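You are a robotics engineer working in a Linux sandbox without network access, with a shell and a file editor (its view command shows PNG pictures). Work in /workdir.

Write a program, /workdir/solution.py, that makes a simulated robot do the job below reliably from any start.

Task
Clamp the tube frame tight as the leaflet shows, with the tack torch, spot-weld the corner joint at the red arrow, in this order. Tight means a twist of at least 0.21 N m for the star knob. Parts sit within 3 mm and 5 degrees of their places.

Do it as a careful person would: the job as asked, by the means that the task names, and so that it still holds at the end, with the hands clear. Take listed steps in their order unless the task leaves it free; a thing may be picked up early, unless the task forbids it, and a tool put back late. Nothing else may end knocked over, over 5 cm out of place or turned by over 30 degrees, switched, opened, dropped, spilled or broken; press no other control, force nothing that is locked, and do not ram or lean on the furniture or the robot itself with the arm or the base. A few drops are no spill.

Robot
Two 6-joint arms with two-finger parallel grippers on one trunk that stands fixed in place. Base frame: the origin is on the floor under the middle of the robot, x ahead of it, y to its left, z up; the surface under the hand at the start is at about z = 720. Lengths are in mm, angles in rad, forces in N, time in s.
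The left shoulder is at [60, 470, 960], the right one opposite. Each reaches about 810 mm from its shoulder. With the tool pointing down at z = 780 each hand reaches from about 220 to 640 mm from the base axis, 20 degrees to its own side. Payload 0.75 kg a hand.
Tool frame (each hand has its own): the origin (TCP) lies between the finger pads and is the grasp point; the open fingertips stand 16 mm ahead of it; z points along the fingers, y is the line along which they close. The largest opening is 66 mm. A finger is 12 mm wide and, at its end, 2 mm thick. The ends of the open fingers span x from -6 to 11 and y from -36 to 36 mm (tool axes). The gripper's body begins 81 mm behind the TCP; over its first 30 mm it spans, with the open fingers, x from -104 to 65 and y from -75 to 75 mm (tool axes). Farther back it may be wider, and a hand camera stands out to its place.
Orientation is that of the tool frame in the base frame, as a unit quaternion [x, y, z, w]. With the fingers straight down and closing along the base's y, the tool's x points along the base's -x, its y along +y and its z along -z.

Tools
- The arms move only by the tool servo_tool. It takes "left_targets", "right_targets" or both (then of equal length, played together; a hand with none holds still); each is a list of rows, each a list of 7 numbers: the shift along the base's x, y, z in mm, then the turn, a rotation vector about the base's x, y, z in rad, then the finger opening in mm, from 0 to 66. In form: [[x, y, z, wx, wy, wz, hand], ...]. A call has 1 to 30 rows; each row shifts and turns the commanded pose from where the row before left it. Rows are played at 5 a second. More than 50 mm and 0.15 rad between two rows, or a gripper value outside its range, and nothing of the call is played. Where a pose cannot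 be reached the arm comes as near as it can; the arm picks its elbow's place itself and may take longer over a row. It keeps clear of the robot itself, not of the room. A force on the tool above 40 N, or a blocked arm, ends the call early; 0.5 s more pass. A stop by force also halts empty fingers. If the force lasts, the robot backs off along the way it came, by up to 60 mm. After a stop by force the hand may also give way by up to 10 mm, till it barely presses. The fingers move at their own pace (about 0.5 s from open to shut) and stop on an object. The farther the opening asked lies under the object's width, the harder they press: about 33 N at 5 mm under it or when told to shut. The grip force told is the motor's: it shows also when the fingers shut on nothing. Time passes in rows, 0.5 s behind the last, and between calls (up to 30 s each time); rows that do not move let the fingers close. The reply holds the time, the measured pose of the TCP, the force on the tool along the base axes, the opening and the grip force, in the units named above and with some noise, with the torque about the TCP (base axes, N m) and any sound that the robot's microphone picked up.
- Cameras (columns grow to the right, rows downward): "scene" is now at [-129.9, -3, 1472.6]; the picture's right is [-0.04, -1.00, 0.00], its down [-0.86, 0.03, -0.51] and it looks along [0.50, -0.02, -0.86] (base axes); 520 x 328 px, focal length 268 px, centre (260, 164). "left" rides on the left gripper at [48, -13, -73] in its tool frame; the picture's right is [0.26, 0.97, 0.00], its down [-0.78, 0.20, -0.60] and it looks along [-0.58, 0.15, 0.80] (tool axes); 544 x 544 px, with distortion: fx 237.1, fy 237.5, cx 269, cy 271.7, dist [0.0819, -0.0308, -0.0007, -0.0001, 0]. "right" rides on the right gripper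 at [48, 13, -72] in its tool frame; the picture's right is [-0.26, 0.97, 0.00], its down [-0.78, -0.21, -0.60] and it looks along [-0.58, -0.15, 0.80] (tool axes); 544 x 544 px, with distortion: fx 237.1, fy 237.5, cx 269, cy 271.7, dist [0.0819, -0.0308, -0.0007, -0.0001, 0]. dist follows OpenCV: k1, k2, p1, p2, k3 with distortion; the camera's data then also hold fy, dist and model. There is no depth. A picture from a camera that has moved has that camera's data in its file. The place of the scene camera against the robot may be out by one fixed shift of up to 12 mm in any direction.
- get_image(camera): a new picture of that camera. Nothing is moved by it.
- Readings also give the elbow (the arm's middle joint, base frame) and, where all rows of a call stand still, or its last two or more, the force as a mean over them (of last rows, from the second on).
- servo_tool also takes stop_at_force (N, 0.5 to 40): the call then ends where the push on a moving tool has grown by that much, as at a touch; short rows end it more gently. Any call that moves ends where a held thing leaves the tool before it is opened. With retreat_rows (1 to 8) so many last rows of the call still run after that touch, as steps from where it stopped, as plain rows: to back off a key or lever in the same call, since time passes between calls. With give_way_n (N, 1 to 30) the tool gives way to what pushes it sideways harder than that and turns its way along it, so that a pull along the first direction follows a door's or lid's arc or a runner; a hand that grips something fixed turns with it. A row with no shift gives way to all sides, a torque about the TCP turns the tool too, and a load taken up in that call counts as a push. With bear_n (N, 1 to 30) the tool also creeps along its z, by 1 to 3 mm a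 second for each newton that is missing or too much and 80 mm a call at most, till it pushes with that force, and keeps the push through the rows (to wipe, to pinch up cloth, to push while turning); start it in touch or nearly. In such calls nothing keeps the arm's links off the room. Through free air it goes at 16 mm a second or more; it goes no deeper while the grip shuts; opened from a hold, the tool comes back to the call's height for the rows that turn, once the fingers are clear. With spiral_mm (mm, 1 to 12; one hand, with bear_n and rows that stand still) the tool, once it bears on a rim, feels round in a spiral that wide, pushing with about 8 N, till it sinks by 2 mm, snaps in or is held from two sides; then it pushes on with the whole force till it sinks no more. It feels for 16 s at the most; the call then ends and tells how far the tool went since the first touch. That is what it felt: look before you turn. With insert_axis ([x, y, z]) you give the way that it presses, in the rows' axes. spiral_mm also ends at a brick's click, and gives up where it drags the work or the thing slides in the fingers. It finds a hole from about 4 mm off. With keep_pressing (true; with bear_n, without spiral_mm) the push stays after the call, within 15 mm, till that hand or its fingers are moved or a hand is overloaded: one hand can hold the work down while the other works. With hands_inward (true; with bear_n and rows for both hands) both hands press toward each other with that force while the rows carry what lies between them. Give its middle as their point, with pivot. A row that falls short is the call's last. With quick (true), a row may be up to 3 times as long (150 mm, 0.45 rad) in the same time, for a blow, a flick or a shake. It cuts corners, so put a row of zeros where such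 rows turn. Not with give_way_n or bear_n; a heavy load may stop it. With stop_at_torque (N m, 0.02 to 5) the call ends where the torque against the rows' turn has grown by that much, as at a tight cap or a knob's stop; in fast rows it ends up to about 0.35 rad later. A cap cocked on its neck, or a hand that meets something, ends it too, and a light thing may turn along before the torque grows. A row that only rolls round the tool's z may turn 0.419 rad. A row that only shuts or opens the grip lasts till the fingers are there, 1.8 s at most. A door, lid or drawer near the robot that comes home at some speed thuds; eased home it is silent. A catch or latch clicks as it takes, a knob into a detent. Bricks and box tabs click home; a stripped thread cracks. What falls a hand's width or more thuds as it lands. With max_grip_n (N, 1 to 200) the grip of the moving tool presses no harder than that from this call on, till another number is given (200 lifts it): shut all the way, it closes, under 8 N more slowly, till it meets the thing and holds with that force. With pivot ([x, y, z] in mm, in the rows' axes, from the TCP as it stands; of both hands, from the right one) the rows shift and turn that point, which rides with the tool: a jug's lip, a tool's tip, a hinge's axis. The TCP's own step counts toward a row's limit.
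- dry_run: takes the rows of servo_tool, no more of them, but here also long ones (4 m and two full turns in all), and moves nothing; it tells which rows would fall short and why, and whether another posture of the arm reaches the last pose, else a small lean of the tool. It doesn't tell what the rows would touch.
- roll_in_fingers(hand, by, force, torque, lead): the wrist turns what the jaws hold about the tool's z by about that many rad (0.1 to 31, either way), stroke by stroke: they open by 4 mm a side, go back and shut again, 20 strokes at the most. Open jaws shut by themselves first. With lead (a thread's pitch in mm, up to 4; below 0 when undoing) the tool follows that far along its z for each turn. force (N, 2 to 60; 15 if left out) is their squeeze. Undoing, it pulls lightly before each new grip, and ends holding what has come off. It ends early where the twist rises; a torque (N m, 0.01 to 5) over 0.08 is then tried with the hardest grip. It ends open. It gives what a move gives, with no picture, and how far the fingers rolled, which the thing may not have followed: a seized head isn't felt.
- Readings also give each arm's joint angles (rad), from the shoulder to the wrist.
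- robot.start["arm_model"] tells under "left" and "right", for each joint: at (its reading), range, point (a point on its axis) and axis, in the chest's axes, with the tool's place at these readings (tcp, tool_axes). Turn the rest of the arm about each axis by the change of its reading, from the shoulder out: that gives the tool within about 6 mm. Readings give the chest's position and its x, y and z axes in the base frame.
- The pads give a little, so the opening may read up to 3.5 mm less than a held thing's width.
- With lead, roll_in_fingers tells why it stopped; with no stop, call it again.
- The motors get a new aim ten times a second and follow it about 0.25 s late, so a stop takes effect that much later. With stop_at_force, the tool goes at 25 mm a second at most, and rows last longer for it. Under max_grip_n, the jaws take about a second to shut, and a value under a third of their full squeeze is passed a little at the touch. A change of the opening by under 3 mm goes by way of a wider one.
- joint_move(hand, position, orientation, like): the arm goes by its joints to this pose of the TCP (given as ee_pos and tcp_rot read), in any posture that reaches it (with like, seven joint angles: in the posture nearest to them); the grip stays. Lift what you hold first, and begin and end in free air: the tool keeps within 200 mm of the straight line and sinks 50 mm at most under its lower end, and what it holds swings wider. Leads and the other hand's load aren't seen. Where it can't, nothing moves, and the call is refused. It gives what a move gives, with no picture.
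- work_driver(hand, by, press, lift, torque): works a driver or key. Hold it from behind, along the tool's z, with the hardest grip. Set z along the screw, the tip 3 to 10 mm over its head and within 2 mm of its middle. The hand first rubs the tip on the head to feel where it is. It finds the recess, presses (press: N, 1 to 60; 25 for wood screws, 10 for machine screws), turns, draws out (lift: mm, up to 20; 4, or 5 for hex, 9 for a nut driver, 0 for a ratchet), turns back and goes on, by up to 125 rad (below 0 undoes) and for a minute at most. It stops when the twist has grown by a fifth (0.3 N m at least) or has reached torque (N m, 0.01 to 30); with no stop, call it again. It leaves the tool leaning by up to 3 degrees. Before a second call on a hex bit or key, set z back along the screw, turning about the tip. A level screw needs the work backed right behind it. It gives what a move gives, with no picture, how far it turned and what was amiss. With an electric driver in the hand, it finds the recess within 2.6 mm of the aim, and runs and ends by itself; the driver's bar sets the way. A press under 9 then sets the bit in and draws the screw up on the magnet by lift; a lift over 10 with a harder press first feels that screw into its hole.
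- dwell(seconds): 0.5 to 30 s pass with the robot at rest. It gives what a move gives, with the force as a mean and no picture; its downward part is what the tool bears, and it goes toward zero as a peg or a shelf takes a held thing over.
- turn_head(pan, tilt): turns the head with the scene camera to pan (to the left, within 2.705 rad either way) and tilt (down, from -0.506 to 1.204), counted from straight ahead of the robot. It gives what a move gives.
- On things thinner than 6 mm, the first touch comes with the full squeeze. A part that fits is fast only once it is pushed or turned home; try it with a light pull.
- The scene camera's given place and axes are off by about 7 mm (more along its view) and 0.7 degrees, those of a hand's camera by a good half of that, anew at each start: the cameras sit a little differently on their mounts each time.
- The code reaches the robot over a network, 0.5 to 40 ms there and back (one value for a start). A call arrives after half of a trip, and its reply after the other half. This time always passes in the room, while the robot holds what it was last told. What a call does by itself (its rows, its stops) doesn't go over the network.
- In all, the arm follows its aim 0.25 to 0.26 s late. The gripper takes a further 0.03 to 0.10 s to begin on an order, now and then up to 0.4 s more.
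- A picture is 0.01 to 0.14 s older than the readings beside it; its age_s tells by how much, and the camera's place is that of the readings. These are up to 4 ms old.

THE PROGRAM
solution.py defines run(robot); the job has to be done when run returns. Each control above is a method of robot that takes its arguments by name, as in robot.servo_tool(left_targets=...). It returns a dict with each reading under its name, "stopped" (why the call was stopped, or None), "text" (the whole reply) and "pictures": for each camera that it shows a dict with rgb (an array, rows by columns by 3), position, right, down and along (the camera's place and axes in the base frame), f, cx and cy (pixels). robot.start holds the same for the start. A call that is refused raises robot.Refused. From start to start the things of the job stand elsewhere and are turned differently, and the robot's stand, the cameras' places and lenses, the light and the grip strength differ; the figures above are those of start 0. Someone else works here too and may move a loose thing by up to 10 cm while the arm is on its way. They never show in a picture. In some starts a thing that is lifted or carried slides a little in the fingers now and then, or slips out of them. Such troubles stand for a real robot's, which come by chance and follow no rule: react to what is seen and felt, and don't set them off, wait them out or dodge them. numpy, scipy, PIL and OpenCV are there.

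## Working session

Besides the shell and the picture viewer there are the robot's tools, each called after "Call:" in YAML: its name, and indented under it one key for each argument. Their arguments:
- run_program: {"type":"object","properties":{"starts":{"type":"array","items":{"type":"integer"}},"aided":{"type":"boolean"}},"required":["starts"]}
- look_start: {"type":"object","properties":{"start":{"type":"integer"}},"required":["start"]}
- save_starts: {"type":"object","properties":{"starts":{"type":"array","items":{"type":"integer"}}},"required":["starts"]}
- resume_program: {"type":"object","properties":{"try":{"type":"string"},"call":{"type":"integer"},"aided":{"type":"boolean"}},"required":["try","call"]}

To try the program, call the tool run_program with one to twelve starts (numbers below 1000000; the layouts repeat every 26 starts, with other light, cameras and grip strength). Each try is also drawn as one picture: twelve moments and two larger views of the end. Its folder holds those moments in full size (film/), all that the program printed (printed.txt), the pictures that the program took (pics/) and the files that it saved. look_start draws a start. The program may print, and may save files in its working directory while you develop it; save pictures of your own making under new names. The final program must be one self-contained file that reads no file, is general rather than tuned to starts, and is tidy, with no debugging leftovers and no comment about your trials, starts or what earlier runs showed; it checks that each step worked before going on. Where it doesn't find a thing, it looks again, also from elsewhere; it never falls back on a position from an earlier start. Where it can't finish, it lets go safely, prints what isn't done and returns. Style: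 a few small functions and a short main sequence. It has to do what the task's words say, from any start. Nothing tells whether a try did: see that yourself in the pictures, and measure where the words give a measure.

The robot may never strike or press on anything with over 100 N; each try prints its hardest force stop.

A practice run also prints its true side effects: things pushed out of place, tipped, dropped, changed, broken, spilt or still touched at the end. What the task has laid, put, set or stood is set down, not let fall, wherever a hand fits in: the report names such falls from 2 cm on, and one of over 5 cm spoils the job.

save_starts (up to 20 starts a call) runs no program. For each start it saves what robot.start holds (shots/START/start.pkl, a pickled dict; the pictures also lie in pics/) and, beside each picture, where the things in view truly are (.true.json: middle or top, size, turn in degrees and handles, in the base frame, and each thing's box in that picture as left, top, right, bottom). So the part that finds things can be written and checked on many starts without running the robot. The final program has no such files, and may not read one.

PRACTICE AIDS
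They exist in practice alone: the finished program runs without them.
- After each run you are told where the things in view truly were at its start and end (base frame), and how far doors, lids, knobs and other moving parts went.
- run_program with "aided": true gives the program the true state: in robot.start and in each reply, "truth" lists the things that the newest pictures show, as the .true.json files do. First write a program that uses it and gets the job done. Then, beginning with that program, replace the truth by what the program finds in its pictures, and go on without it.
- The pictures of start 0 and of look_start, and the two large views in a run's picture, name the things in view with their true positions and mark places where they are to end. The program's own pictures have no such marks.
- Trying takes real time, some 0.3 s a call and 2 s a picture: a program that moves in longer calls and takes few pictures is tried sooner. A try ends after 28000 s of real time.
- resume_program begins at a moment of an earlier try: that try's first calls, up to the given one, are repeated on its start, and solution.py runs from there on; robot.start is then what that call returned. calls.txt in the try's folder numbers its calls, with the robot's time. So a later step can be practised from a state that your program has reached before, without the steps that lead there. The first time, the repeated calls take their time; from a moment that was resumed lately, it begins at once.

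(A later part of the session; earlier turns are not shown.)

```bash
cd /workdir && ls && wc -l src/* && cat src/a_geometry.py src/b_vision.py
```

```text
__pycache__
bead.py
build.py
dbg.py
exp
jigfit.py
kin.py
ld.py
lg.sh
lib.py
mont.py
pics
runs
shots
show.py
solution.py
src
start0
tmp
vis.py
  114 src/a_geometry.py
  212 src/b_vision.py
  303 src/c_parts.py
  269 src/d_arm.py
  203 src/e_plan.py
  396 src/f_cell.py
   91 src/g_fit.py
  105 src/h_knob.py
  127 src/i_torch.py
   56 src/z_main.py
 1876 total
"""Builds the tube frame in its jig, clamps it and tacks the marked corner.

Lengths are in mm. The world frame is the jig's: its origin is the middle of the
plate's top, x points away from the robot, y to the left and z up. Each arm is
calibrated against the jig's blue blocks through its own hand camera.
"""
import itertools

import cv2
import numpy as np
from scipy.optimize import least_squares
from scipy.spatial.transform import Rotation

BENCH_HEIGHT, TABLE = 720.0, -12.0
DEG = np.pi / 180
DOWN = np.diag([-1.0, 1.0, -1.0, 1.0])


def log(*a):  #DBG
    print(CELL.robot.stamp() if CELL else "", *a, file=LOG, flush=True)  #DBG
CELL, LOG = None, None  #DBG
np.set_printoptions(precision=2, suppress=True, linewidth=200)  #DBG
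class Failed(Exception):
    """A step that could not be done."""


class Again(Failed):
    """Something is not as expected: look, and try the step again."""


# ---------------------------------------------------------------- poses

def shift(x=0.0, y=0.0, z=0.0):
    pose = np.eye(4)
    pose[:3, 3] = x, y, z
    return pose


def twist(v):
    """Pose of a shift v[:3] and a rotation vector v[3:]; also of a stack of them."""
    v = np.array(v, float)
    pose = np.zeros(v.shape[:-1] + (4, 4))
    pose[..., :3, :3] = Rotation.from_rotvec(v[..., 3:]).as_matrix()
    pose[..., :3, 3] = v[..., :3]
    pose[..., 3, 3] = 1
    return pose


def untwist(pose):
    return np.r_[pose[:3, 3], Rotation.from_matrix(pose[:3, :3]).as_rotvec()]


def turn(axis, angle):
    pose, i, j = np.eye(4), (axis + 1) % 3, (axis + 2) % 3
    pose[i, i] = pose[j, j] = np.cos(angle)
    pose[j, i], pose[i, j] = np.sin(angle), -np.sin(angle)
    return pose


def rx(angle):
    return turn(0, angle)


def ry(angle):
    return turn(1, angle)


def rz(angle):
    return turn(2, angle)


def flat(x, y, z, yaw=0.0):
    return shift(x, y, z) @ rz(yaw)


def frame(origin, *axes):
    pose = shift(*origin)
    pose[:3, :3] = Rotation.from_matrix(np.array(axes).T).as_matrix()
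    return pose


def apply(pose, points):
    """Points carried by a pose; a stack of poses gives a stack of point sets."""
    moved = np.asarray(points, float) @ np.swapaxes(pose[..., :3, :3], -1, -2)
    return moved + (pose[:3, 3] if pose.ndim == 2 else pose[:, None, :3, 3])


def yaw_of(pose):
    return np.arctan2(pose[1, 0], pose[0, 0])


def wrap(angle, period=2 * np.pi):
    return (angle + period / 2) % period - period / 2


def circle(count):
    angles = np.arange(count) * 2 * np.pi / count
    return np.stack([np.cos(angles), np.sin(angles)], 1)


def grid(*axes):
    return np.stack(np.meshgrid(*axes, indexing="ij"), -1).reshape(-1, len(axes)).astype(float)


def span(x0, x1, y0, y1, z0, z1):
    """The box between these bounds: its pose and half size."""
    return shift((x0 + x1) / 2, (y0 + y1) / 2, (z0 + z1) / 2), np.array([x1 - x0, y1 - y0, z1 - z0]) / 2


def carried(pose, boxes):
    return [(pose @ inner, half) for inner, half in boxes]


inv, norm = np.linalg.inv, np.linalg.norm


# ---------------------------------------------------------------- pictures

class Picture:
    """A picture with its lens. `read` is the camera's pose as the robot reads it,
    `pose` the best estimate of it in the world, `hidden` what the fingers cover."""

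    def __init__(self, data):
        self.rgb = data["rgb"].astype(np.float32)
        self.grey = self.rgb.mean(2)
        self.read = frame(*(data[key] for key in ("position", "right", "down", "along")))
        self.focal = np.array([data["f"], data.get("fy", data["f"])])
        self.centre = np.array([data["cx"], data["cy"]])
        self.lens = data.get("dist", np.zeros(5))
        self.pose = self.read
        self.hidden = np.zeros(self.grey.shape, np.float32)

    def distort(self, xy):
        k1, k2, p1, p2, k3 = self.lens
        x, y = xy[..., 0], xy[..., 1]
        r2 = np.minimum(x * x + y * y, 3.0)
        gain = 1 + r2 * (k1 + r2 * (k2 + r2 * k3))
        return np.stack([x * gain + 2 * p1 * x * y + p2 * (r2 + 2 * x * x),
                         y * gain + p1 * (r2 + 2 * y * y) + 2 * p2 * x * y], -1)

    def pixels(self, points):
        """Pixels of points given in the camera's frame."""
        xy = np.clip(points[..., :2] / np.maximum(points[..., 2:], 0.1), -4, 4)
        return self.distort(xy) * self.focal + self.centre

    def project(self, points):
        return self.pixels(apply(inv(self.pose), points))

    def rays(self, pixels):
        """World directions in which pixels look."""
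        xy = seen = (np.asarray(pixels, float) - self.centre) / self.focal
        for _ in range(10):
            xy = xy + seen - self.distort(xy)
        rays = np.concatenate([xy, np.ones_like(xy[..., :1])], -1) @ self.pose[:3, :3].T
        return rays / norm(rays, axis=-1, keepdims=True)

    def on_plane(self, pixels, z):
        rays = self.rays(pixels)
        return self.pose[:3, 3] + rays * (z - self.pose[2, 3]) / np.minimum(rays[..., 2:], -1e-3)

    def shows(self, pixels):
        return sample(self.hidden, pixels, outside=1.0) < 0.01

    def blueness(self):
        red, _, blue = cv2.split(cv2.GaussianBlur(self.rgb, (0, 0), 0.6))
        return (blue - red) / (blue + red + 12)


def sample(image, pixels, outside=0.0):
    """Values of an image at any array of pixels."""
    at = np.asarray(pixels, np.float32).reshape(-1, 2)
    padded = np.resize(at, (len(at) // 1000 + 1, 1000, 2)) if len(at) else np.zeros((1, 1, 2), np.float32)
    values = cv2.remap(image, padded, None, cv2.INTER_LINEAR, borderValue=(outside,) * 3)
    return values.reshape(-1, *image.shape[2:])[:len(at)].reshape(np.shape(pixels)[:-1] + image.shape[2:])


def blobs(mask, least):
    """Pixel coordinates of each connected patch of at least that many pixels."""
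    count, labels, stats, _ = cv2.connectedComponentsWithStats(mask.astype(np.uint8), connectivity=4)
    return [np.argwhere(labels == i)[:, ::-1] for i in range(1, count) if stats[i, cv2.CC_STAT_AREA] >= least]


def outline(corners, spacing, margin=1.5):
    """Samples along a level, counter-clockwise polygon: point, direction, outward normal."""
    corners, rows = np.array(corners, float), []
    for a, b in zip(corners, np.roll(corners, -1, 0)):
        length = norm(b - a)
        along = (b - a) / length
        for s in np.linspace(margin, length - margin, max(int(length / spacing) + 1, 8 if length > 18 else 3)):
            rows.append([a + s * along, along, np.cross(along, [0, 0, 1])])
    return np.array(rows)


def rectangle(x0, x1, y0, y1, z):
    return [(x0, y0, z), (x1, y0, z), (x1, y1, z), (x0, y1, z)]


def edge_pixels(pic, view, edges):
    """Pixels and outward pixel normals of edge samples; `view` is their frame seen from the camera."""
    at = pic.pixels(apply(view, edges[:, 0]))
    along = pic.pixels(apply(view, edges[:, 0] + 0.1 * edges[:, 1])) - at
    out = pic.pixels(apply(view, edges[:, 0] + 0.1 * edges[:, 2])) - at
    normal = along[..., ::-1] * [1, -1] / (norm(along, axis=-1, keepdims=True) + 1e-9)
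    return at, normal * np.sign((normal * out).sum(-1, keepdims=True))


def find_steps(field, at, normal, reach):
    """Place and height of the field's best rise within `reach` pixels along each normal."""
    offsets = np.arange(-reach - 1, reach + 1.01, 0.25)
    profile = sample(field, at[:, None] + offsets[:, None] * normal[:, None])
    rise, offsets = profile[:, 6:] - profile[:, :-6], offsets[3:-3]
    best = np.argmax((rise * (1 - 0.4 * (offsets / reach) ** 2))[:, 1:-1], 1) + 1
    near = abs(np.arange(len(offsets)) - best[:, None]) <= 6
    height = (rise * near).max(1)
    weight = np.maximum(rise - 0.6 * height[:, None], 0) * near + 1e-9 * near
    return at + ((weight * offsets).sum(1) / weight.sum(1))[:, None] * normal, height


def solve(errors, x, sigma, scale):
    """Robust least squares with a prior of zero +- sigma; gives the solution and its spread."""
    for _ in range(5):
        error = errors(x)
        slope = np.stack([(errors(x + 0.001 * step) - error) / 0.001 for step in np.diag(sigma)], 1)
        weighted = slope.T / (scale ** 2 + error ** 2) / 4
        spread = inv(weighted @ slope + np.eye(len(x)))
        x = x - sigma * (spread @ (weighted @ error + x / sigma))
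    return x, spread * np.outer(sigma, sigma)


def behind(eye, points, boxes):
    """Which points are covered from `eye` by one of the boxes (pose, half size)."""
    covered = np.zeros(len(points), bool)
    for pose, half in boxes:
        start = apply(inv(pose), eye)
        ray = apply(inv(pose), points) - start + 1e-9
        a, b = (-half - start) / ray, (half - start) / ray
        enter, leave = np.minimum(a, b).max(1), np.maximum(a, b).min(1)
        covered |= (enter < leave) & (leave > 0) & (enter < 1 - 2.5 / norm(ray, axis=1))
    return covered


# ---------------------------------------------------------------- the jig

BLOCK_TOP, BLOCK_WALL, CHAMFER = 7.8, 5.5, 2.3
BLOCKS = [(x0, x1, y - 39.65, y + 39.65)
          for x0, x1 in ((-79.65, -45.35), (-24.65, 24.65), (45.35, 79.65)) for y in (-100, 0, 100)]
BLOCKS += [(*sorted((sx * x0, sx * x1)), *sorted((sy * y0, sy * y1))) for sx in (-1, 1) for sy in (-1, 1)
           for x0, x1, y0, y1 in ((100.35, 113.45, 60.4, 119.6), (60.3, 99.6, 160.35, 173.5))]
BLOCK_CENTRES = np.array([((x0 + x1) / 2, (y0 + y1) / 2, BLOCK_WALL) for x0, x1, y0, y1 in BLOCKS])
BLOCK_AREAS = np.array([(x1 - x0 + 3) * (y1 - y0 + 3) for x0, x1, y0, y1 in BLOCKS])


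def block_edges():
    """Samples on the blocks' level edges: point, direction, and the normals of both faces."""
    up, rows = np.array([0, 0, 1.0]), []
    for x0, x1, y0, y1 in BLOCKS:
        for z, inset, faces in ((0, 0, (-9, 0)), (BLOCK_WALL, 0, (0, 1)), (BLOCK_TOP, CHAMFER, (1, 9))):
            for point, along, out in outline(rectangle(x0 + inset, x1 - inset, y0 + inset, y1 - inset, z), 5, 2.5):
                a, b = (np.sign(k) * up if abs(k) > 1 else out + k * up for k in faces)
                rows.append([point, along, a + b, a, b])
    return np.array(rows)


BLOCK_EDGES = block_edges()


def match_blocks(pic, sigma):
    """Moves the picture's pose so that its blue patches fall on the blocks, if enough of them do."""
    patches = [p for p in blobs(pic.blueness() > 0.12, 12) if pic.shows(p + [[[3, 3]], [[-3, -3]]]).all()]
    shapes = [cv2.minAreaRect(pic.on_plane(p, BLOCK_WALL)[:, :2].astype(np.float32)) for p in patches]
    if len(shapes) < 6:
        return False
    centres, areas = np.array([(*s[0], BLOCK_WALL) for s in shapes]), np.array([np.prod(s[1]) + 1 for s in shapes])
    alike = abs(np.log(areas[:, None] / BLOCK_AREAS)) < 0.75
    pixels = pic.project(centres)

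    def pairs(points, limit):
        gaps = np.where(alike, norm(points[:, None] - BLOCK_CENTRES, axis=2), 1e3)
        return gaps.argmin(1), np.maximum(1 - (gaps.min(1) / limit) ** 2, 0)

    guesses = [shift(*BLOCK_CENTRES[j]) @ rz(yaw) @ shift(*-centres[i])
               for i, j in np.argwhere(alike) for yaw in np.arange(-24, 25, 4) * DEG]
    if not guesses:
        return False
    pic.pose = max(guesses, key=lambda guess: pairs(apply(guess, centres), 24)[1].sum()) @ pic.pose
    for limit in (24, 15, 10):
        block, good = pairs(pic.on_plane(pixels, BLOCK_WALL), limit)
        if (good > 0).sum() < 6:
            return False
        points, targets, start = BLOCK_CENTRES[block[good > 0]], pixels[good > 0], pic.pose
        x, _ = solve(lambda x: (pic.pixels(apply(inv(start @ twist(x)), points)) - targets).ravel(),
                     np.zeros(6), sigma, 1.0)
        pic.pose = start @ twist(x)
    return True


def track_jig(pic, sigma, boxes=(), reaches=(8, 4, 2)):
    """Refines the picture's pose on the blocks' outlines. Gives its spread, or None if they don't fit."""
    start, x, blue = pic.pose, np.zeros(6), pic.blueness()
    if (blue > 0.15).sum() < 100:
        return None
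    field = pic.rgb[..., 0] - pic.rgb[..., 2] * np.median((pic.rgb[..., 0] / (pic.rgb[..., 2] + 1))[blue > 0.15])
    eye = start[:3, 3]
    facing = np.einsum("nfk,nk->nf", BLOCK_EDGES[:, 3:], eye - BLOCK_EDGES[:, 0]) > 0
    edges = BLOCK_EDGES[facing[:, 0] != facing[:, 1]]
    blocks = [(shift(*c[:2], 0), np.array([(x1 - x0) / 2 - 1, (y1 - y0) / 2 - 1, BLOCK_WALL + 1]))
              for c, (x0, x1, y0, y1) in zip(BLOCK_CENTRES, BLOCKS)]
    edges = edges[~behind(eye, edges[:, 0], [*((pose, half + 1) for pose, half in boxes), *blocks])]
    for reach in reaches:
        at, normal = edge_pixels(pic, inv(start @ twist(x)), edges)
        found, height = find_steps(field, at, normal, reach)
        shown = pic.shows(at + 3 * normal) & pic.shows(at - 3 * normal)
        use = shown & (height > 5) & (sample(blue, found - 2 * normal) > 0.1) & (sample(blue, found + 2 * normal) < 0.06)
        if use.sum() < 30:
            return None

        def errors(x):
            return ((pic.pixels(apply(inv(start @ twist(x)), edges[use, 0])) - found[use]) * normal[use]).sum(1)

        x, spread = solve(errors, x, sigma, reach / 6)
    share = (abs(errors(x)) < 0.7).sum() / shown.sum()
    pic.info = (int(shown.sum()), int(use.sum()), round(share, 2), round(float(np.median(abs(errors(x)))), 2))  #DBG
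    if share < 0.35:
        return None
    pic.pose = start @ twist(x)
    return spread
```

```bash
cd /workdir && cat src/c_parts.py src/d_arm.py
```

```text
# ---------------------------------------------------------------- parts

SIZES = {"long tube": (320, 20, 20), "cross tube": (159, 20, 20), "short tube": (79, 20, 20),
         "clamp bar": (320, 25, 10), "star knob": (32, 32, 20),
         "tack torch": (134, 32, 36), "nozzle": (46, 17, 17), "start button": (26, 26, 16)}
COUNTS = {"long tube": 2, "cross tube": 4, "short tube": 6, "clamp bar": 1, "star knob": 2, "tack torch": 1}
HOLE, RING, FILLETED = 5.0, 6.0, (1, 0.985, 0.91)
BARS = ("clamp bar", "long tube", "cross tube", "short tube")
MAP = np.arange(-290, 340, 2.5), np.arange(-595, 595, 2.5)
NOZZLE = shift(-155.5, 0, -57.5) @ ry(-57 * DEG) @ shift(x=23)
TORCH_ENDS = [span(-130, -65, -7, 7, -11, 8), (NOZZLE @ shift(x=6), np.array([29, 8, 8])), span(65, 110, -9, 9, -9, 9)]
TORCH_HEIGHT, BUTTON_HEIGHT = 90.2, 33.0
BALL = np.array([(a * c, a * s, b) for a, b in circle(16) for c, s in circle(16)[:8]])
ROUNDED = {"tack torch": np.concatenate([corner + 6.5 * BALL for corner in grid((-60.5, 60.5), (-9.5, 9.5), (-11.5, 11.5))]),
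           "nozzle": np.array([(x, *r * way) for x, r in ((-23, 6.3), (-12, 8.3), (23, 8.5)) for way in circle(32)])}


class Part:
    """A part as a box about its middle, with x along its length."""

    def __init__(self, kind, pose):
        self.kind, self.pose, self.half = kind, pose, np.array(SIZES[kind]) / 2
        self.score, self.placed, self.lost = 0.0, False, False
        self.points = np.concatenate([apply(inner, box_points(half, 8)) for inner, half in self.shape])
        if kind == "star knob":
            self.points = self.points[norm(self.points[:, :2], axis=1) < 17.5]

    @property
    def shape(self):
        return [(np.eye(4), self.half), *(TORCH_ENDS if self.kind == "tack torch" else ())]

    @property
    def box(self):
        return self.pose, self.half * ([0.9, 0.9, 1] if self.kind == "star knob" else 1)

    @property
    def boxes(self):
        return [self.box] + carried(self.pose, self.shape[1:])

    @property
    def on_table(self):
        return self.pose[2, 3] - self.half[2] < TABLE + 2.5

    def off(self, pose):
        """How far the lower edges of both ends lie from where they would in that pose, along its axes."""
        ends = self.half * [[-1, 0, -1], [1, 0, -1]]
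        return apply(inv(pose) @ self.pose, ends) - ends


def box_points(half, spacing):
    """Points on the faces of a box."""
    points = grid(*(np.linspace(-h, h, int(2 * h / spacing) + 2) for h in half))
    return points[(abs(points) >= np.array(half) - 1e-6).any(1)]


def distance_to(box, points):
    """Signed distances of points from a box."""
    out = abs(apply(inv(box[0]), points)) - box[1]
    return norm(np.maximum(out, 0), axis=-1) + np.minimum(out.max(-1), 0)


def paint_of(pic, kind):
    """A picture in which parts of this kind are bright: by their metal, colour or brass ring."""
    red, green, blue = cv2.split(pic.rgb)
    if kind == "star knob":
        return red - np.median(((red + 1) / (blue + 1))[(pic.grey > 25) & (pic.hidden == 0)]) * blue
    if kind == "nozzle":
        return 300 * (red - green) / (red + green + 60)
    return {"clamp bar": red - green + 40, "tack torch": blue - red}.get(kind, pic.rgb.min(2))


def rim(x, z, radius, outward):
    return [[(x + radius * u, radius * v, z), (-v, u, 0), (outward * u, outward * v, 0)] for u, v in circle(24)]


def silhouette(points, eye):
    """Edge samples round a convex body as the eye sees it."""
    seen = (points - eye) @ np.linalg.svd(eye[None])[2].T
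    hull = points[cv2.convexHull((seen[:, 1:] / seen[:, :1]).astype(np.float32), returnPoints=False)[:, 0]]
    hull = np.r_[hull, hull[:1]]
    way = np.r_[0, np.cumsum(norm(np.diff(hull, axis=0), axis=1))]
    ring = np.array([np.interp(np.arange(0, way[-1], 2.0), way, column) for column in hull.T]).T
    along = np.roll(ring, -1, 0) - np.roll(ring, 1, 0)
    out = np.cross(along, ring - eye)
    out *= np.sign((out * ring).sum(1, keepdims=True)) / norm(out, axis=1, keepdims=True)
    return np.stack([ring, along / norm(along, axis=1, keepdims=True), out], 1)


def box_edges(part, eye):
    """Edge samples of the top face, its holes and the feet of the faces turned to the eye (in the part's frame),
    the edge that each belongs to, and for each edge how many pixels it may seem to lie off."""
    a, b, c = part.half
    if part.kind == "star knob":
        return np.array(rim(0, c, RING, 1)), np.full(24, 4), np.ones(6)
    if part.kind in ROUNDED:
        edges = silhouette(ROUNDED[part.kind], eye)
        edges = edges[edges[:, 0, 0] < a - 2] if part.kind == "nozzle" else edges
        return edges, np.where(abs(edges[:, 2, 0]) > 0.3, 5, 4), np.full(6, 0.3)
    edges = outline(rectangle(-a, a, -b, b, c), 3.0, 2.5)
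    group = np.round(np.arctan2(edges[:, 2, 1], edges[:, 2, 0]) / (np.pi / 2)).astype(int) % 4
    edges[group % 2 == 1, 0] *= FILLETED if "tube" in part.kind else 1
    turned = np.array([eye[0] - a, eye[1] - b, -eye[0] - a, -eye[1] - b])
    side = turned[group] > np.where(group % 2, 6, 25)
    foot = edges[side] * [1, 1, -1] - [[0, 0, 0], [0, 0, 0], [0, 0, 1]]
    holes = rim(-100, c, HOLE, -1) + rim(100, c, HOLE, -1) if part.kind == "clamp bar" and norm(eye) < 500 else []
    blur = np.r_[np.where(turned > -2, 1.0, 0.2), 1.0, 1.0]
    return np.array([*edges, *foot, *holes]), np.r_[group, 5 - group[side] % 2, [5] * len(holes)].astype(int), blur


class Outline:
    """The edges of a part as one picture shows them."""

    def __init__(self, pic, part, boxes, ends):
        self.pic, self.view, self.field = pic, inv(pic.pose) @ part.pose, -paint_of(pic, part.kind)
        self.edges, self.group, blur = box_edges(part, inv(self.view)[:3, 3])
        self.blur = blur * min(pic.focal[0] / norm(self.view[:3, 3]) + 0.2, 1.5)
        self.end = np.isin(self.group, (0, 2, 5))
        eye, points = pic.pose[:3, 3], apply(part.pose, self.edges[:, 0])
        blend = behind(eye, eye + 4 * (points - eye), [(pose, half + 4) for pose, half in boxes if "tube" in part.kind])
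        self.clear = ~behind(eye, points, boxes) & ~(self.end & {"all": False, "clear": blend, "none": True}[ends])

    def search(self, x, reach):
        at, self.normal = edge_pixels(self.pic, self.view @ twist(x), self.edges)
        self.found, height = find_steps(self.field, at, self.normal, reach)
        self.shown = self.clear & self.pic.shows(at + 2 * self.normal) & self.pic.shows(at - 2 * self.normal)
        self.weight = np.sqrt(np.clip(height / 40, 0, 1)) * (self.shown & (height > 7))

    def errors(self, x, bias):
        off = self.pic.pixels(apply(self.view @ twist(x), self.edges[:, 0])) - self.found
        return ((off * self.normal).sum(1) - bias[self.group]) * self.weight


def fit_box(pics, part, sigma, reaches, boxes=(), ends="all"):
    """Moves a part, within sigma along and about its own axes, onto its edges in the pictures; of its ends
    "all", "none" or those count that stand "clear" of the boxes behind them.
    Gives the share of its visible edges that were found: that of its sides or of its ends, if less."""
    outlines, x = [Outline(pic, part, boxes, ends) for pic in pics], np.zeros(6 + 6 * len(pics))

    def errors(x):
        return np.concatenate([o.errors(x[:6], bias) for o, bias in zip(outlines, x[6:].reshape(-1, 6))])

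    def every(name):
        return np.concatenate([getattr(o, name) for o in outlines])

    for reach in reaches:
        for o in outlines:
            o.search(x[:6], reach)
        if np.count_nonzero(every("weight")) < 12:
            return 0.0
        x, _ = solve(errors, x, np.r_[sigma, every("blur")], max(reach / 5, 0.4))
    good, shown, end = abs(errors(x)) < 0.9 * every("weight"), every("shown"), every("end")
    part.pose = part.pose @ twist(x[:6])
    part.info = (int((shown & ~end).sum()), int((good & ~end).sum()), int((shown & end).sum()), int((good & end).sum()))  #DBG
    sides, tips = ((good & which).sum() / (shown & which).sum() if (shown & which).sum() > 3 else 0.6 for which in (~end, end))
    return min(sides, 1.4 * tips)


def on_bench(points):
    """Which points lie on the bench, in front of the leaflet and the welder."""
    x, y = points[..., 0], points[..., 1]
    return (x > -285) & (x < np.where(y > 30, 265, 335)) & (abs(y) < 620)


def heights_under(points, supports):
    """The height of the topmost of these level boxes under each point."""
    heights = np.full(len(points), TABLE)
    for pose, half in supports:
        over = (abs(apply(inv(pose), points))[:, :2] <= half[:2]).all(1)
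        heights[over] = np.maximum(heights[over], pose[2, 3] + half[2])
    return heights


def lay(kind, x, y, yaw, supports):
    """A part lying on what is there; it slants if that leaves its middle lower."""
    part = Part(kind, flat(x, y, 0, yaw))
    points = part.points * [0.95, 0.5, 0]
    heights = heights_under(apply(part.pose, points), supports)
    slants = np.arange(-30, 30.1, 0.5) * DEG * (kind != "star knob")
    middles = (heights + np.sin(slants)[:, None] * points[:, 0]).max(1) + abs(slants)
    part.pose = flat(x, y, middles.min(), yaw) @ ry(slants[middles.argmin()]) @ shift(z=part.half[2])
    return part


def paint_map(pic, kind, height, boxes):
    """The bench from above at that height: 1 where the kind's paint shows, -1 where none does,
    and 0 where nothing is seen but one of the boxes or something wide and bright."""
    points, eye = grid(*MAP, [height]), pic.pose[:3, 3]
    pixels, bench = pic.project(points), on_bench(points)
    told = pic.shows(pixels) & bench
    told[told] = ~behind(eye, eye + 2 * (points[told] - eye), [(pose, half + 4) for pose, half in boxes])
    paint = sample(paint_of(pic, kind), pixels)
    paint = told * np.clip(1.4 * (paint / np.percentile(paint[told] if told.any() else 1, 45) - 2), -1, 1)
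    paint, bright = (np.float32(values).reshape(len(MAP[0]), -1) for values in (paint, (paint > 0) | ~bench))
    return paint * (cv2.dilate(cv2.blur(bright, (31, 31)), np.ones((21, 21))) < 0.75)


def guess_bars(pic, kind, height, boxes):
    """Where the picture shows strips as large as this kind's top, the best first: their ends' pixels and their match."""
    length, width, _ = np.array(SIZES[kind]) / 2
    paint, steps = paint_map(pic, kind, height, boxes), np.arange(-(length // 2.5) - 5, length // 2.5 + 6) * 2.5
    best, yaws = np.zeros_like(paint), np.zeros_like(paint)
    for yaw in np.arange(0, np.pi, 6 / length):
        along, aside, _ = abs(apply(rz(-yaw), grid(steps, steps, [0]))).T.reshape(3, len(steps), -1)
        core, beyond = (along < length) & (aside < width - 3), (abs(along - length - 6) < 5) & (aside < width - 3)
        beside = (along < length) & (abs(aside - width - 5) < 3)
        core, beyond, beside = (mask / mask.sum() for mask in (core, beyond, beside))
        fill = cv2.filter2D(np.minimum(paint, 3 * paint), -1, core, borderType=cv2.BORDER_CONSTANT)
        match = (fill > 0.25) * (fill - cv2.filter2D(paint, -1, 0.3 * (beyond + beside), borderType=cv2.BORDER_CONSTANT))
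        yaws[match > best], best = yaw, np.maximum(best, match)
    peaks = np.argwhere((best > 0.35) & (best >= cv2.dilate(best, np.ones((9, 9)))))
    for i, j in sorted(peaks, key=lambda at: -best[tuple(at)])[:12]:
        yield pic.project(apply(flat(MAP[0][i], MAP[1][j], height, yaws[i, j]), [(-length, 0, 0), (length, 0, 0)])), best[i, j]


def lay_under(pic, kind, pixels, height, supports):
    """A part lying so that its top's ends, which are about that high, show at these pixels."""
    heights = np.full((2, 1), height)
    for _ in range(3):
        a, b = pic.on_plane(pixels, heights)
        part = lay(kind, *(a + b)[:2] / 2, np.arctan2(*(b - a)[1::-1]), supports)
        heights = apply(part.pose, part.half * [(-1, 0, 1), (1, 0, 1)])[:, 2:]
    return part


def overlap(a, b):
    return distance_to(a.box, apply(b.pose, box_points(b.half * [1, 0, 0], 8))).min() < 3


def fit_lying(pics, part, boxes, along=12, aside=10, ends="all"):
    """Moves a lying part that may be so many mm off onto its edges, and gives how well it fits.
    Two pictures also tell its height and slant."""
    reach = max(aside * pics[0].focal[0] / norm(part.pose[:3, 3] - pics[0].pose[:3, 3]), 3)
    uneven = 4.0 if len(pics) > 1 else 0.01
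    sigma = np.array([along, aside, uneven, 1e-5, uneven / part.half[0], aside / 100])
    return fit_box(pics, part, sigma, (reach, max(reach / 2.5, 2), min(reach / 2, 2)), boxes, ends)


def find_bars(pics, kind, boxes, supports):
    """The tubes or the bar that the pictures show besides the boxes, the clearest first."""
    found, thick = [], SIZES[kind][2]
    for pic, height in itertools.product(pics, (TABLE + thick, 12 + thick)):
        for pixels, match in guess_bars(pic, kind, height, boxes):
            for part in (lay_under(pic, kind, pixels, start, supports) for start in (height, height + 12)):
                fit = fit_lying(pics, part, boxes, ends="all" if part.on_table else "clear")
                part.score = fit + match - part.pose[2, 3] / 100
                found += [part] if fit > 0.45 and fit + match > 1.2 else []
    parts = []
    for part in sorted(found, key=lambda part: -part.score):
        if not any(overlap(part, other) for other in parts):
            parts.append(part)
    return parts


def find_torch(pic):
    """The torch in its stand, by its blue handle; None if the picture does not show it."""
    for patch in blobs(pic.blueness() > 0.12, 60):
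        centre, size, angle = cv2.minAreaRect(pic.on_plane(patch, TORCH_HEIGHT)[:, :2].astype(np.float32))
        torch = Part("tack torch", flat(*centre, TORCH_HEIGHT, wrap((angle + 90 * (size[0] < size[1])) * DEG, np.pi)))
        if 120 < max(size) < 190 and on_bench(torch.pose[:3, 3]):
            if fit_box([pic], torch, np.array([12, 12, 0.01, 1e-5, 1e-5, 0.1]), (4, 2, 1.5)) > 0.6:
                return torch


def find_button(pic):
    """The green START button; None if the picture does not show it."""
    red, green, blue = cv2.split(pic.rgb)
    for patch in sorted(blobs(green > 1.15 * np.maximum(red, blue) + 8, 5), key=len, reverse=True):
        centre = pic.on_plane(patch, BUTTON_HEIGHT).mean(0)
        if on_bench(centre):
            return Part("start button", shift(*centre))


def find_joint(pic):
    """The top of the frame's corner joint at the red arrow on the plate; None if no arrow shows."""
    points = grid(range(-134, 135, 2), range(-190, 191, 2), [0])
    red = points[sample(paint_of(pic, "nozzle"), pic.project(points)) > 55]
    return np.r_[np.sign(np.median(red[:, :2], 0)) * (80, 150), 20] if len(red) > 30 else None


def find_knobs(pic, centre, radius, supports):
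    """The knobs whose brass rings and dark holes show about a point, the clearest first."""
    steps = np.arange(-radius, radius + 1)
    pixels = pic.project(grid(steps, steps, [0]) + centre).reshape(len(steps), len(steps), 2)
    brass = np.where(pic.shows(pixels), sample(paint_of(pic, "star knob"), pixels), 0).astype(np.float32)
    grey = sample(pic.grey, pixels)

    def moved(image, offset):
        return cv2.warpAffine(image, np.c_[np.eye(2), offset], image.shape)

    rises = [moved(brass, 4.9 * way) - np.maximum(moved(brass, 9.2 * way), brass) for way in circle(12)]
    dark = grey < 0.5 * np.median([moved(grey, 9.2 * way) for way in circle(8)], 0)
    score, knobs = np.partition(rises, 2, axis=0)[2] * dark, []
    for patch in blobs(score > 7, 1):
        v, u = patch[score[patch[:, 1], patch[:, 0]].argmax()]
        for height in (TABLE, 0, BLOCK_TOP, 20, 30):
            knob = lay("star knob", *pic.on_plane(pixels[u, v], height + 20)[:2], 0, supports)
            if knob.pose[2, 3] - 10 < height + 1:
                knob.score = score[u, v]
                knobs.append(knob)
                break
    return sorted(knobs, key=lambda knob: -knob.score)


# ---------------------------------------------------------------- arms

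UPPER_ARM, BEND, FOREARM, HAND = 305.85, 0.196, 300.0, 199.8
REACH, SHOULDER_END, SWIVEL, OPEN = 598.0, 1.215, 2.8, 66.0
STIFFNESS = np.array([1, 6, 5, 0.6, 1, 0.3])
CALIBRATION_PRIOR = np.array([15] * 3 + [0.02] * 3 + [0.04] * 6 + [4] * 3 + [0.007] * 3)
FINGERTIP = shift(2, 0, 16)
FINGER = np.array([(16, -4, 8, 0, 2), (-35, -27, 30, 3, 23), (-55, -27, 30, 5, 25), (-70, -22, 22, 7, 27)])
HAND_BODY = np.concatenate([box_points(half, spacing) + centre for centre, half, spacing in (
    ((0, 0, -86), (23, 76, 14), 12), ((53, 0, -81), (11, 22, 11), 8),
    ((-86, 0, -116), (27, 23, 22), 12), ((0, 0, -165), (38, 38, 60), 25))])
HAND_BOXES = [span(-30, 30, -45, 45, -70, 16), span(-113, 64, -76, 76, -140, -70), span(-40, 40, -40, 40, -230, -140)]
FINGER_POINTS = np.array([(x, y, z) for z, x0, x1, y0, y1 in np.array(
    [np.interp(np.arange(-16, 71, 5), -FINGER[:, 0], column) for column in FINGER.T]).T
    for x in np.linspace(x0, x1, int((x1 - x0) / 7) + 2) for y in (y0, y1)])


def finger(side, width):
    """Points on one finger, in the tool's frame."""
    return (FINGER_POINTS + [0, width / 2, 0]) * [1, side, 1]


def hand_points(width):
    """Points on the hand and in the space between its fingers."""
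    between = FINGER_POINTS[FINGER_POINTS[:, 2] < -8][::2] * [1, 0, 1]
    return np.concatenate([finger(-1, width), finger(1, width), between, HAND_BODY])


def wrist_of(pose):
    return pose[:3, 3] - HAND * pose[:3, 2]


def lead(q, way):
    """How far a joint's aim must lie beyond q, against its sag and against its friction on that way."""
    lever = np.sin(q[1] + BEND)
    friction, sag = np.array([1.8, 12.7 + 11 * lever, 7, 1.5, 4, 2.8]), np.array([0, 13.5 + 19 * lever, 9, 0, 0, 0])
    return (way * friction - sag) / 1000


def line(start, goal, pace):
    """Poses from after one pose straight up to another, `pace` mm apart at most."""
    way, spin = goal[:3, 3] - start[:3, 3], untwist(inv(start) @ goal)[3:]
    count = int(max(norm(way), 200 * norm(spin)) / pace) + 1
    return [shift(*u * way) @ start @ twist([0, 0, 0, *u * spin]) for u in np.arange(1, count + 1) / count]


class Arm:
    """One arm. Its joints stick within a band about their aim, which every move makes up for;
    its true pose differs from the read one by a model that is fitted to views of the jig."""

    def __init__(self, robot, side):
        self.robot, self.side, self.sign = robot, side, -1 if side == "left" else 1
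        self.shoulder = np.add(robot.start["arm_model"][side]["point"][1], robot.start["chest position"])
        self.base = self.fitted_base = self.rough_base = np.eye(4)
        self.offsets, self.views, self.push = np.zeros(6), [], 0
        self.mount = self.read_mount = self.nominal_mount()
        self.grip, self.parked = OPEN, False
        self.load = self.hold = self.first_hold = self.way_back = None
        self.note(robot.start)
        self.anchor()

    def nominal_mount(self):
        right, along = np.array([-0.2564 * self.sign, 0.9666, 0]), np.array([-0.5769, -0.153 * self.sign, 0.8024])
        return frame((48.3, 13 * self.sign, -71.8), right, np.cross(along, right), along)

    def forward(self, q):
        """The tool's pose in the robot's frame as these joint readings tell it."""
        s = self.sign
        return (shift(*self.shoulder) @ rz(s * q[0]) @ ry(q[1] + BEND) @ shift(z=UPPER_ARM) @ ry(q[2] - BEND)
                @ shift(z=FOREARM) @ rz(s * q[3]) @ ry(q[4]) @ rz(s * q[5]) @ shift(z=HAND))

    def backward(self, pose):
        w = wrist_of(pose) - self.shoulder
        fold = np.arccos(np.clip((w @ w - UPPER_ARM ** 2 - FOREARM ** 2) / (2 * UPPER_ARM * FOREARM), -1, 0.98))
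        lean = np.arctan2(norm(w[:2]), w[2]) - np.arctan2(FOREARM * np.sin(fold), UPPER_ARM + FOREARM * np.cos(fold))
        heading = np.arctan2(w[1], w[0])
        m = ry(-lean - fold) @ rz(-heading) @ pose
        return np.array([self.sign * heading, lean - BEND, fold + BEND, self.sign * np.arctan2(m[1, 2], m[0, 2]),
                         np.arccos(np.clip(m[2, 2], -1, 1)), self.sign * np.arctan2(m[2, 1], -m[2, 0])])

    def pose_at(self, q):
        return self.base @ self.forward(q + self.offsets)

    def stretch(self, pose):
        """The joints that a pose would need, and how many mm of reach they leave to the wrist."""
        q = self.backward(inv(self.base) @ pose) - self.offsets
        distance = max(norm(wrist_of(pose) - self.root), norm(wrist_of(self.forward(q)) - self.shoulder))
        return q, min(REACH - distance, UPPER_ARM * np.sin(q[2] - BEND) * (SHOULDER_END - q[1]))

    def joints_for(self, pose):
        """The joints for a pose. Where the arm is too short for it, the hand leans towards the shoulder."""
        for _ in range(10):
            q, spare = self.stretch(pose)
            if spare > -1:
                break
            axis = np.cross([0, 0, 1], self.root - pose[:3, 3]) @ pose[:3, :3]
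            pose = pose @ twist([0, 0, 0, *axis / norm(axis) * min(-spare / HAND, 0.05)])
        return q

    @property
    def pose(self):
        return self.pose_at(self.q)

    @property
    def root(self):
        return apply(self.base, self.shoulder)

    def spare_reach(self, pose, swivel=1.5):
        """By how many mm the arm could reach farther than this pose; below 0 if it cannot take it."""
        if not 200 < norm(wrist_of(pose) - self.root) < REACH:
            return -1.0
        q, spare = self.stretch(pose)
        return spare if abs(q[3]) < swivel and 0.25 < q[4] < 2.1 and abs(q[5]) < 2.92 else -1.0

    def rest_pose(self):
        return self.base @ shift(*self.shoulder + [300, -60 * self.sign, -20]) @ DOWN

    def view_of(self, spot, ahead, aside, height, yaw, lean):
        """A pose near a spot, counted along the way from the shoulder to it, and drawn back into reach."""
        heading = flat(*spot, 0, np.arctan2(*(spot - self.root[:2])[::-1]))
        poses = [heading @ shift(ahead - back, aside, height) @ ry(-lean * DEG) @ rz(yaw * DEG) @ DOWN
                 for back in range(0, 400, 10)]
        return next((pose for pose in poses if self.spare_reach(pose) > 12), self.rest_pose())

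    def way_over(self, start, goal, height):
        """Rows of joint values: straight up to that height, over by the joints, and straight down."""
        up, down = (shift(z=max(height - pose[2, 3], 0)) @ pose for pose in (start, goal))
        a, b = self.joints_for(up), self.joints_for(down)
        count = int(max(norm(up[:3, 3] - down[:3, 3]) / 36, abs(b - a).max() / 0.13)) + 2
        shares = np.linspace(0, 1, count + 1)[1:]
        over = [a + (b - a) * (u + u * u * (3 - 2 * u)) / 2 for u in shares]
        rise, sink = ([self.joints_for(pose) for pose in line(*ends, 18)] for ends in ((start, up), (down, goal)))
        return rise + over + sink

    def note(self, reply):
        self.reply, self.width = reply, reply[self.side + "_grip_width"]
        read = shift(*reply[self.side + "_ee_pos"])
        read[:3, :3] = Rotation.from_quat(reply[self.side + "_tcp_rot"]).as_matrix()
        self.q = self.backward(read)
        self.twist = float(np.dot(reply[self.side + "_ft_torque"], read[:3, 2]))
        self.place_load()

    def place_load(self):
        if self.load:
            self.load.pose = self.pose @ self.hold

    def anchor(self, aim=None):
        """Starts afresh from where the arm is; the robot's own aim is known only if it is given."""
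        self.aim, self.aim_known = self.forward(self.q) if aim is None else aim, aim is not None
        self.target, self.farthest, self.way, self.bias = self.q, self.q, np.zeros(6), np.zeros(6)

    def yielding(self, q):
        """The change of the joints' aims that pushes straight down, for each mm that the tool would give."""
        drop = np.array([(self.forward(q) - self.forward(q + step))[2, 3] for step in np.eye(6) / 1000]) * 1000
        return drop / STIFFNESS / (drop @ (drop / STIFFNESS))

    def rows_to(self, q):
        joints = q + self.bias + lead(q, self.way) + self.push * self.yielding(q)
        joints[1:3] = min(joints[1], SHOULDER_END), max(joints[2], BEND + 0.15)
        aim = self.forward(joints)
        step = np.r_[aim[:3, 3] - self.aim[:3, 3], untwist(aim @ inv(self.aim))[3:]]
        count = int(max(norm(step[:3]) / 48, norm(step[3:]) / 0.145)) + 1
        self.aim, self.target = aim, q
        return [[*step / count, self.grip]] * count

    def send(self, rows):
        """Plays rows. Gives True unless they were cut short."""
        for first in range(0, len(rows), 30):
            targets = [[float(v) for v in row] for row in rows[first:first + 30]]
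            self.note(self.robot.servo_tool(**{self.side + "_targets": targets}))
            cut = self.reply["stopped"] or "out of reach" in self.reply["text"]
            if cut:
                log("cut short", self.side, self.reply["stopped"], self.reply["text"].split("\n")[0])  #DBG
                self.anchor()
            if self.load and self.width < 2 * self.load.half[1] - 9:
                part, self.load = self.load, None
                part.lost = True
                raise Again(f"the {part.kind} slipped out")
            if cut:
                return False
        return True

    def rows_along(self, joints):
        rows = []
        for q in joints:
            turned = np.where(abs(q - self.farthest) > 0.0012, np.sign(q - self.farthest), self.way)
            self.farthest = np.where(turned * (q - self.farthest) > 0, q, self.farthest)
            shoulder_turned, self.way = turned[1] != self.way[1], turned
            if shoulder_turned:
                rows += self.rows_to(self.target)
            rows += self.rows_to(q)
        return rows

    def play(self, joints, free=True):
        """Goes through rows of joint values. In free air, what is left of the error is learnt."""
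        self.parked = False
        done = self.send(self.rows_along(joints) + [[0] * 6 + [self.grip]] * free)
        if done and free:
            self.bias = np.clip(self.bias + 0.55 * (self.target - self.q), -0.06, 0.06)
        return done

    def straight(self, goals, pace):
        """Rows of joint values along straight lines through world poses, at `pace` mm a row."""
        poses = [self.pose_at(self.target)]
        for goal in goals:
            poses += line(poses[-1], goal, pace)
        return [self.joints_for(pose) for pose in poses[1:]]

    def go(self, *goals, pace=12.0, free=True):
        return self.play(self.straight(goals, pace), free)

    def settle(self, goal, tolerance, tries=4):
        """Goes to a pose, again and again till the tool is within the tolerances along its own axes.
        Gives False if something holds it far off."""
        for attempt in range(tries):
            self.go(goal)
            error = abs(apply(inv(goal), self.pose[:3, 3]))
            if (error < tolerance).all() or attempt and error.max() > 6:
                break
        return error.max() < 6

    def relax(self):
        """Stops pushing, and stays where it is."""
        self.way, self.farthest = np.zeros(6), self.q
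        self.send(self.rows_to(self.q))

    def set_grip(self, width, rows=4):
        self.grip = float(np.clip(width, 0, OPEN))
        return self.send([[0] * 6 + [self.grip]] * rows)

    def wait(self, seconds):
        self.note(self.robot.dwell(seconds=seconds))

    def jump(self, pose):
        """Moves by the robot's own planner, after which its aim is known."""
        q = self.joints_for(pose)
        aim = self.forward(q + lead(q, 0))
        self.note(self.robot.joint_move(hand=self.side, position=aim[:3, 3].tolist(),
                                        orientation=Rotation.from_matrix(aim[:3, :3]).as_quat().tolist(),
                                        like=np.insert(q, 2, 0).tolist()))
        self.anchor(aim)

    def picture(self):
        pic = Picture(self.robot.get_image(camera=self.side)["pictures"][self.side])
        self.q = self.backward(pic.read @ inv(self.read_mount))
        pic.pose = self.pose @ self.mount
        for side in (-1, 1):
            points = apply(inv(self.mount), finger(side, self.width + 0.7))
            for near in (points[:len(points) // 2], points[len(points) // 3:]):
                hull = cv2.convexHull(pic.pixels(near[near[:, 2] > 5]).round().astype(np.int32))
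                cv2.fillConvexPoly(pic.hidden, hull, 1.0)
        pic.hidden = cv2.dilate(pic.hidden, np.ones((3, 3)))
        return pic

    def calibrate(self, pic, spread):
        """Adds a view of the jig, and fits base, joint offsets and camera mount to all views."""
        def errors(y):
            x = y * CALIBRATION_PRIOR
            self.base, self.offsets = twist(x[:6]) @ self.rough_base, x[6:12]
            self.mount = self.read_mount @ twist(x[12:])
            return np.concatenate([weight @ untwist(inv(pose) @ self.pose_at(q) @ self.mount)
                                   for q, pose, weight in self.views] + [y])

        noise = spread + np.diag([0.5] * 3 + [0.0018] * 3) ** 2
        self.views.append((self.q, pic.pose, np.linalg.cholesky(inv(noise)).T))
        errors(least_squares(errors, np.zeros(18), loss="soft_l1", f_scale=2.0).x)
        self.fitted_base = self.base
```

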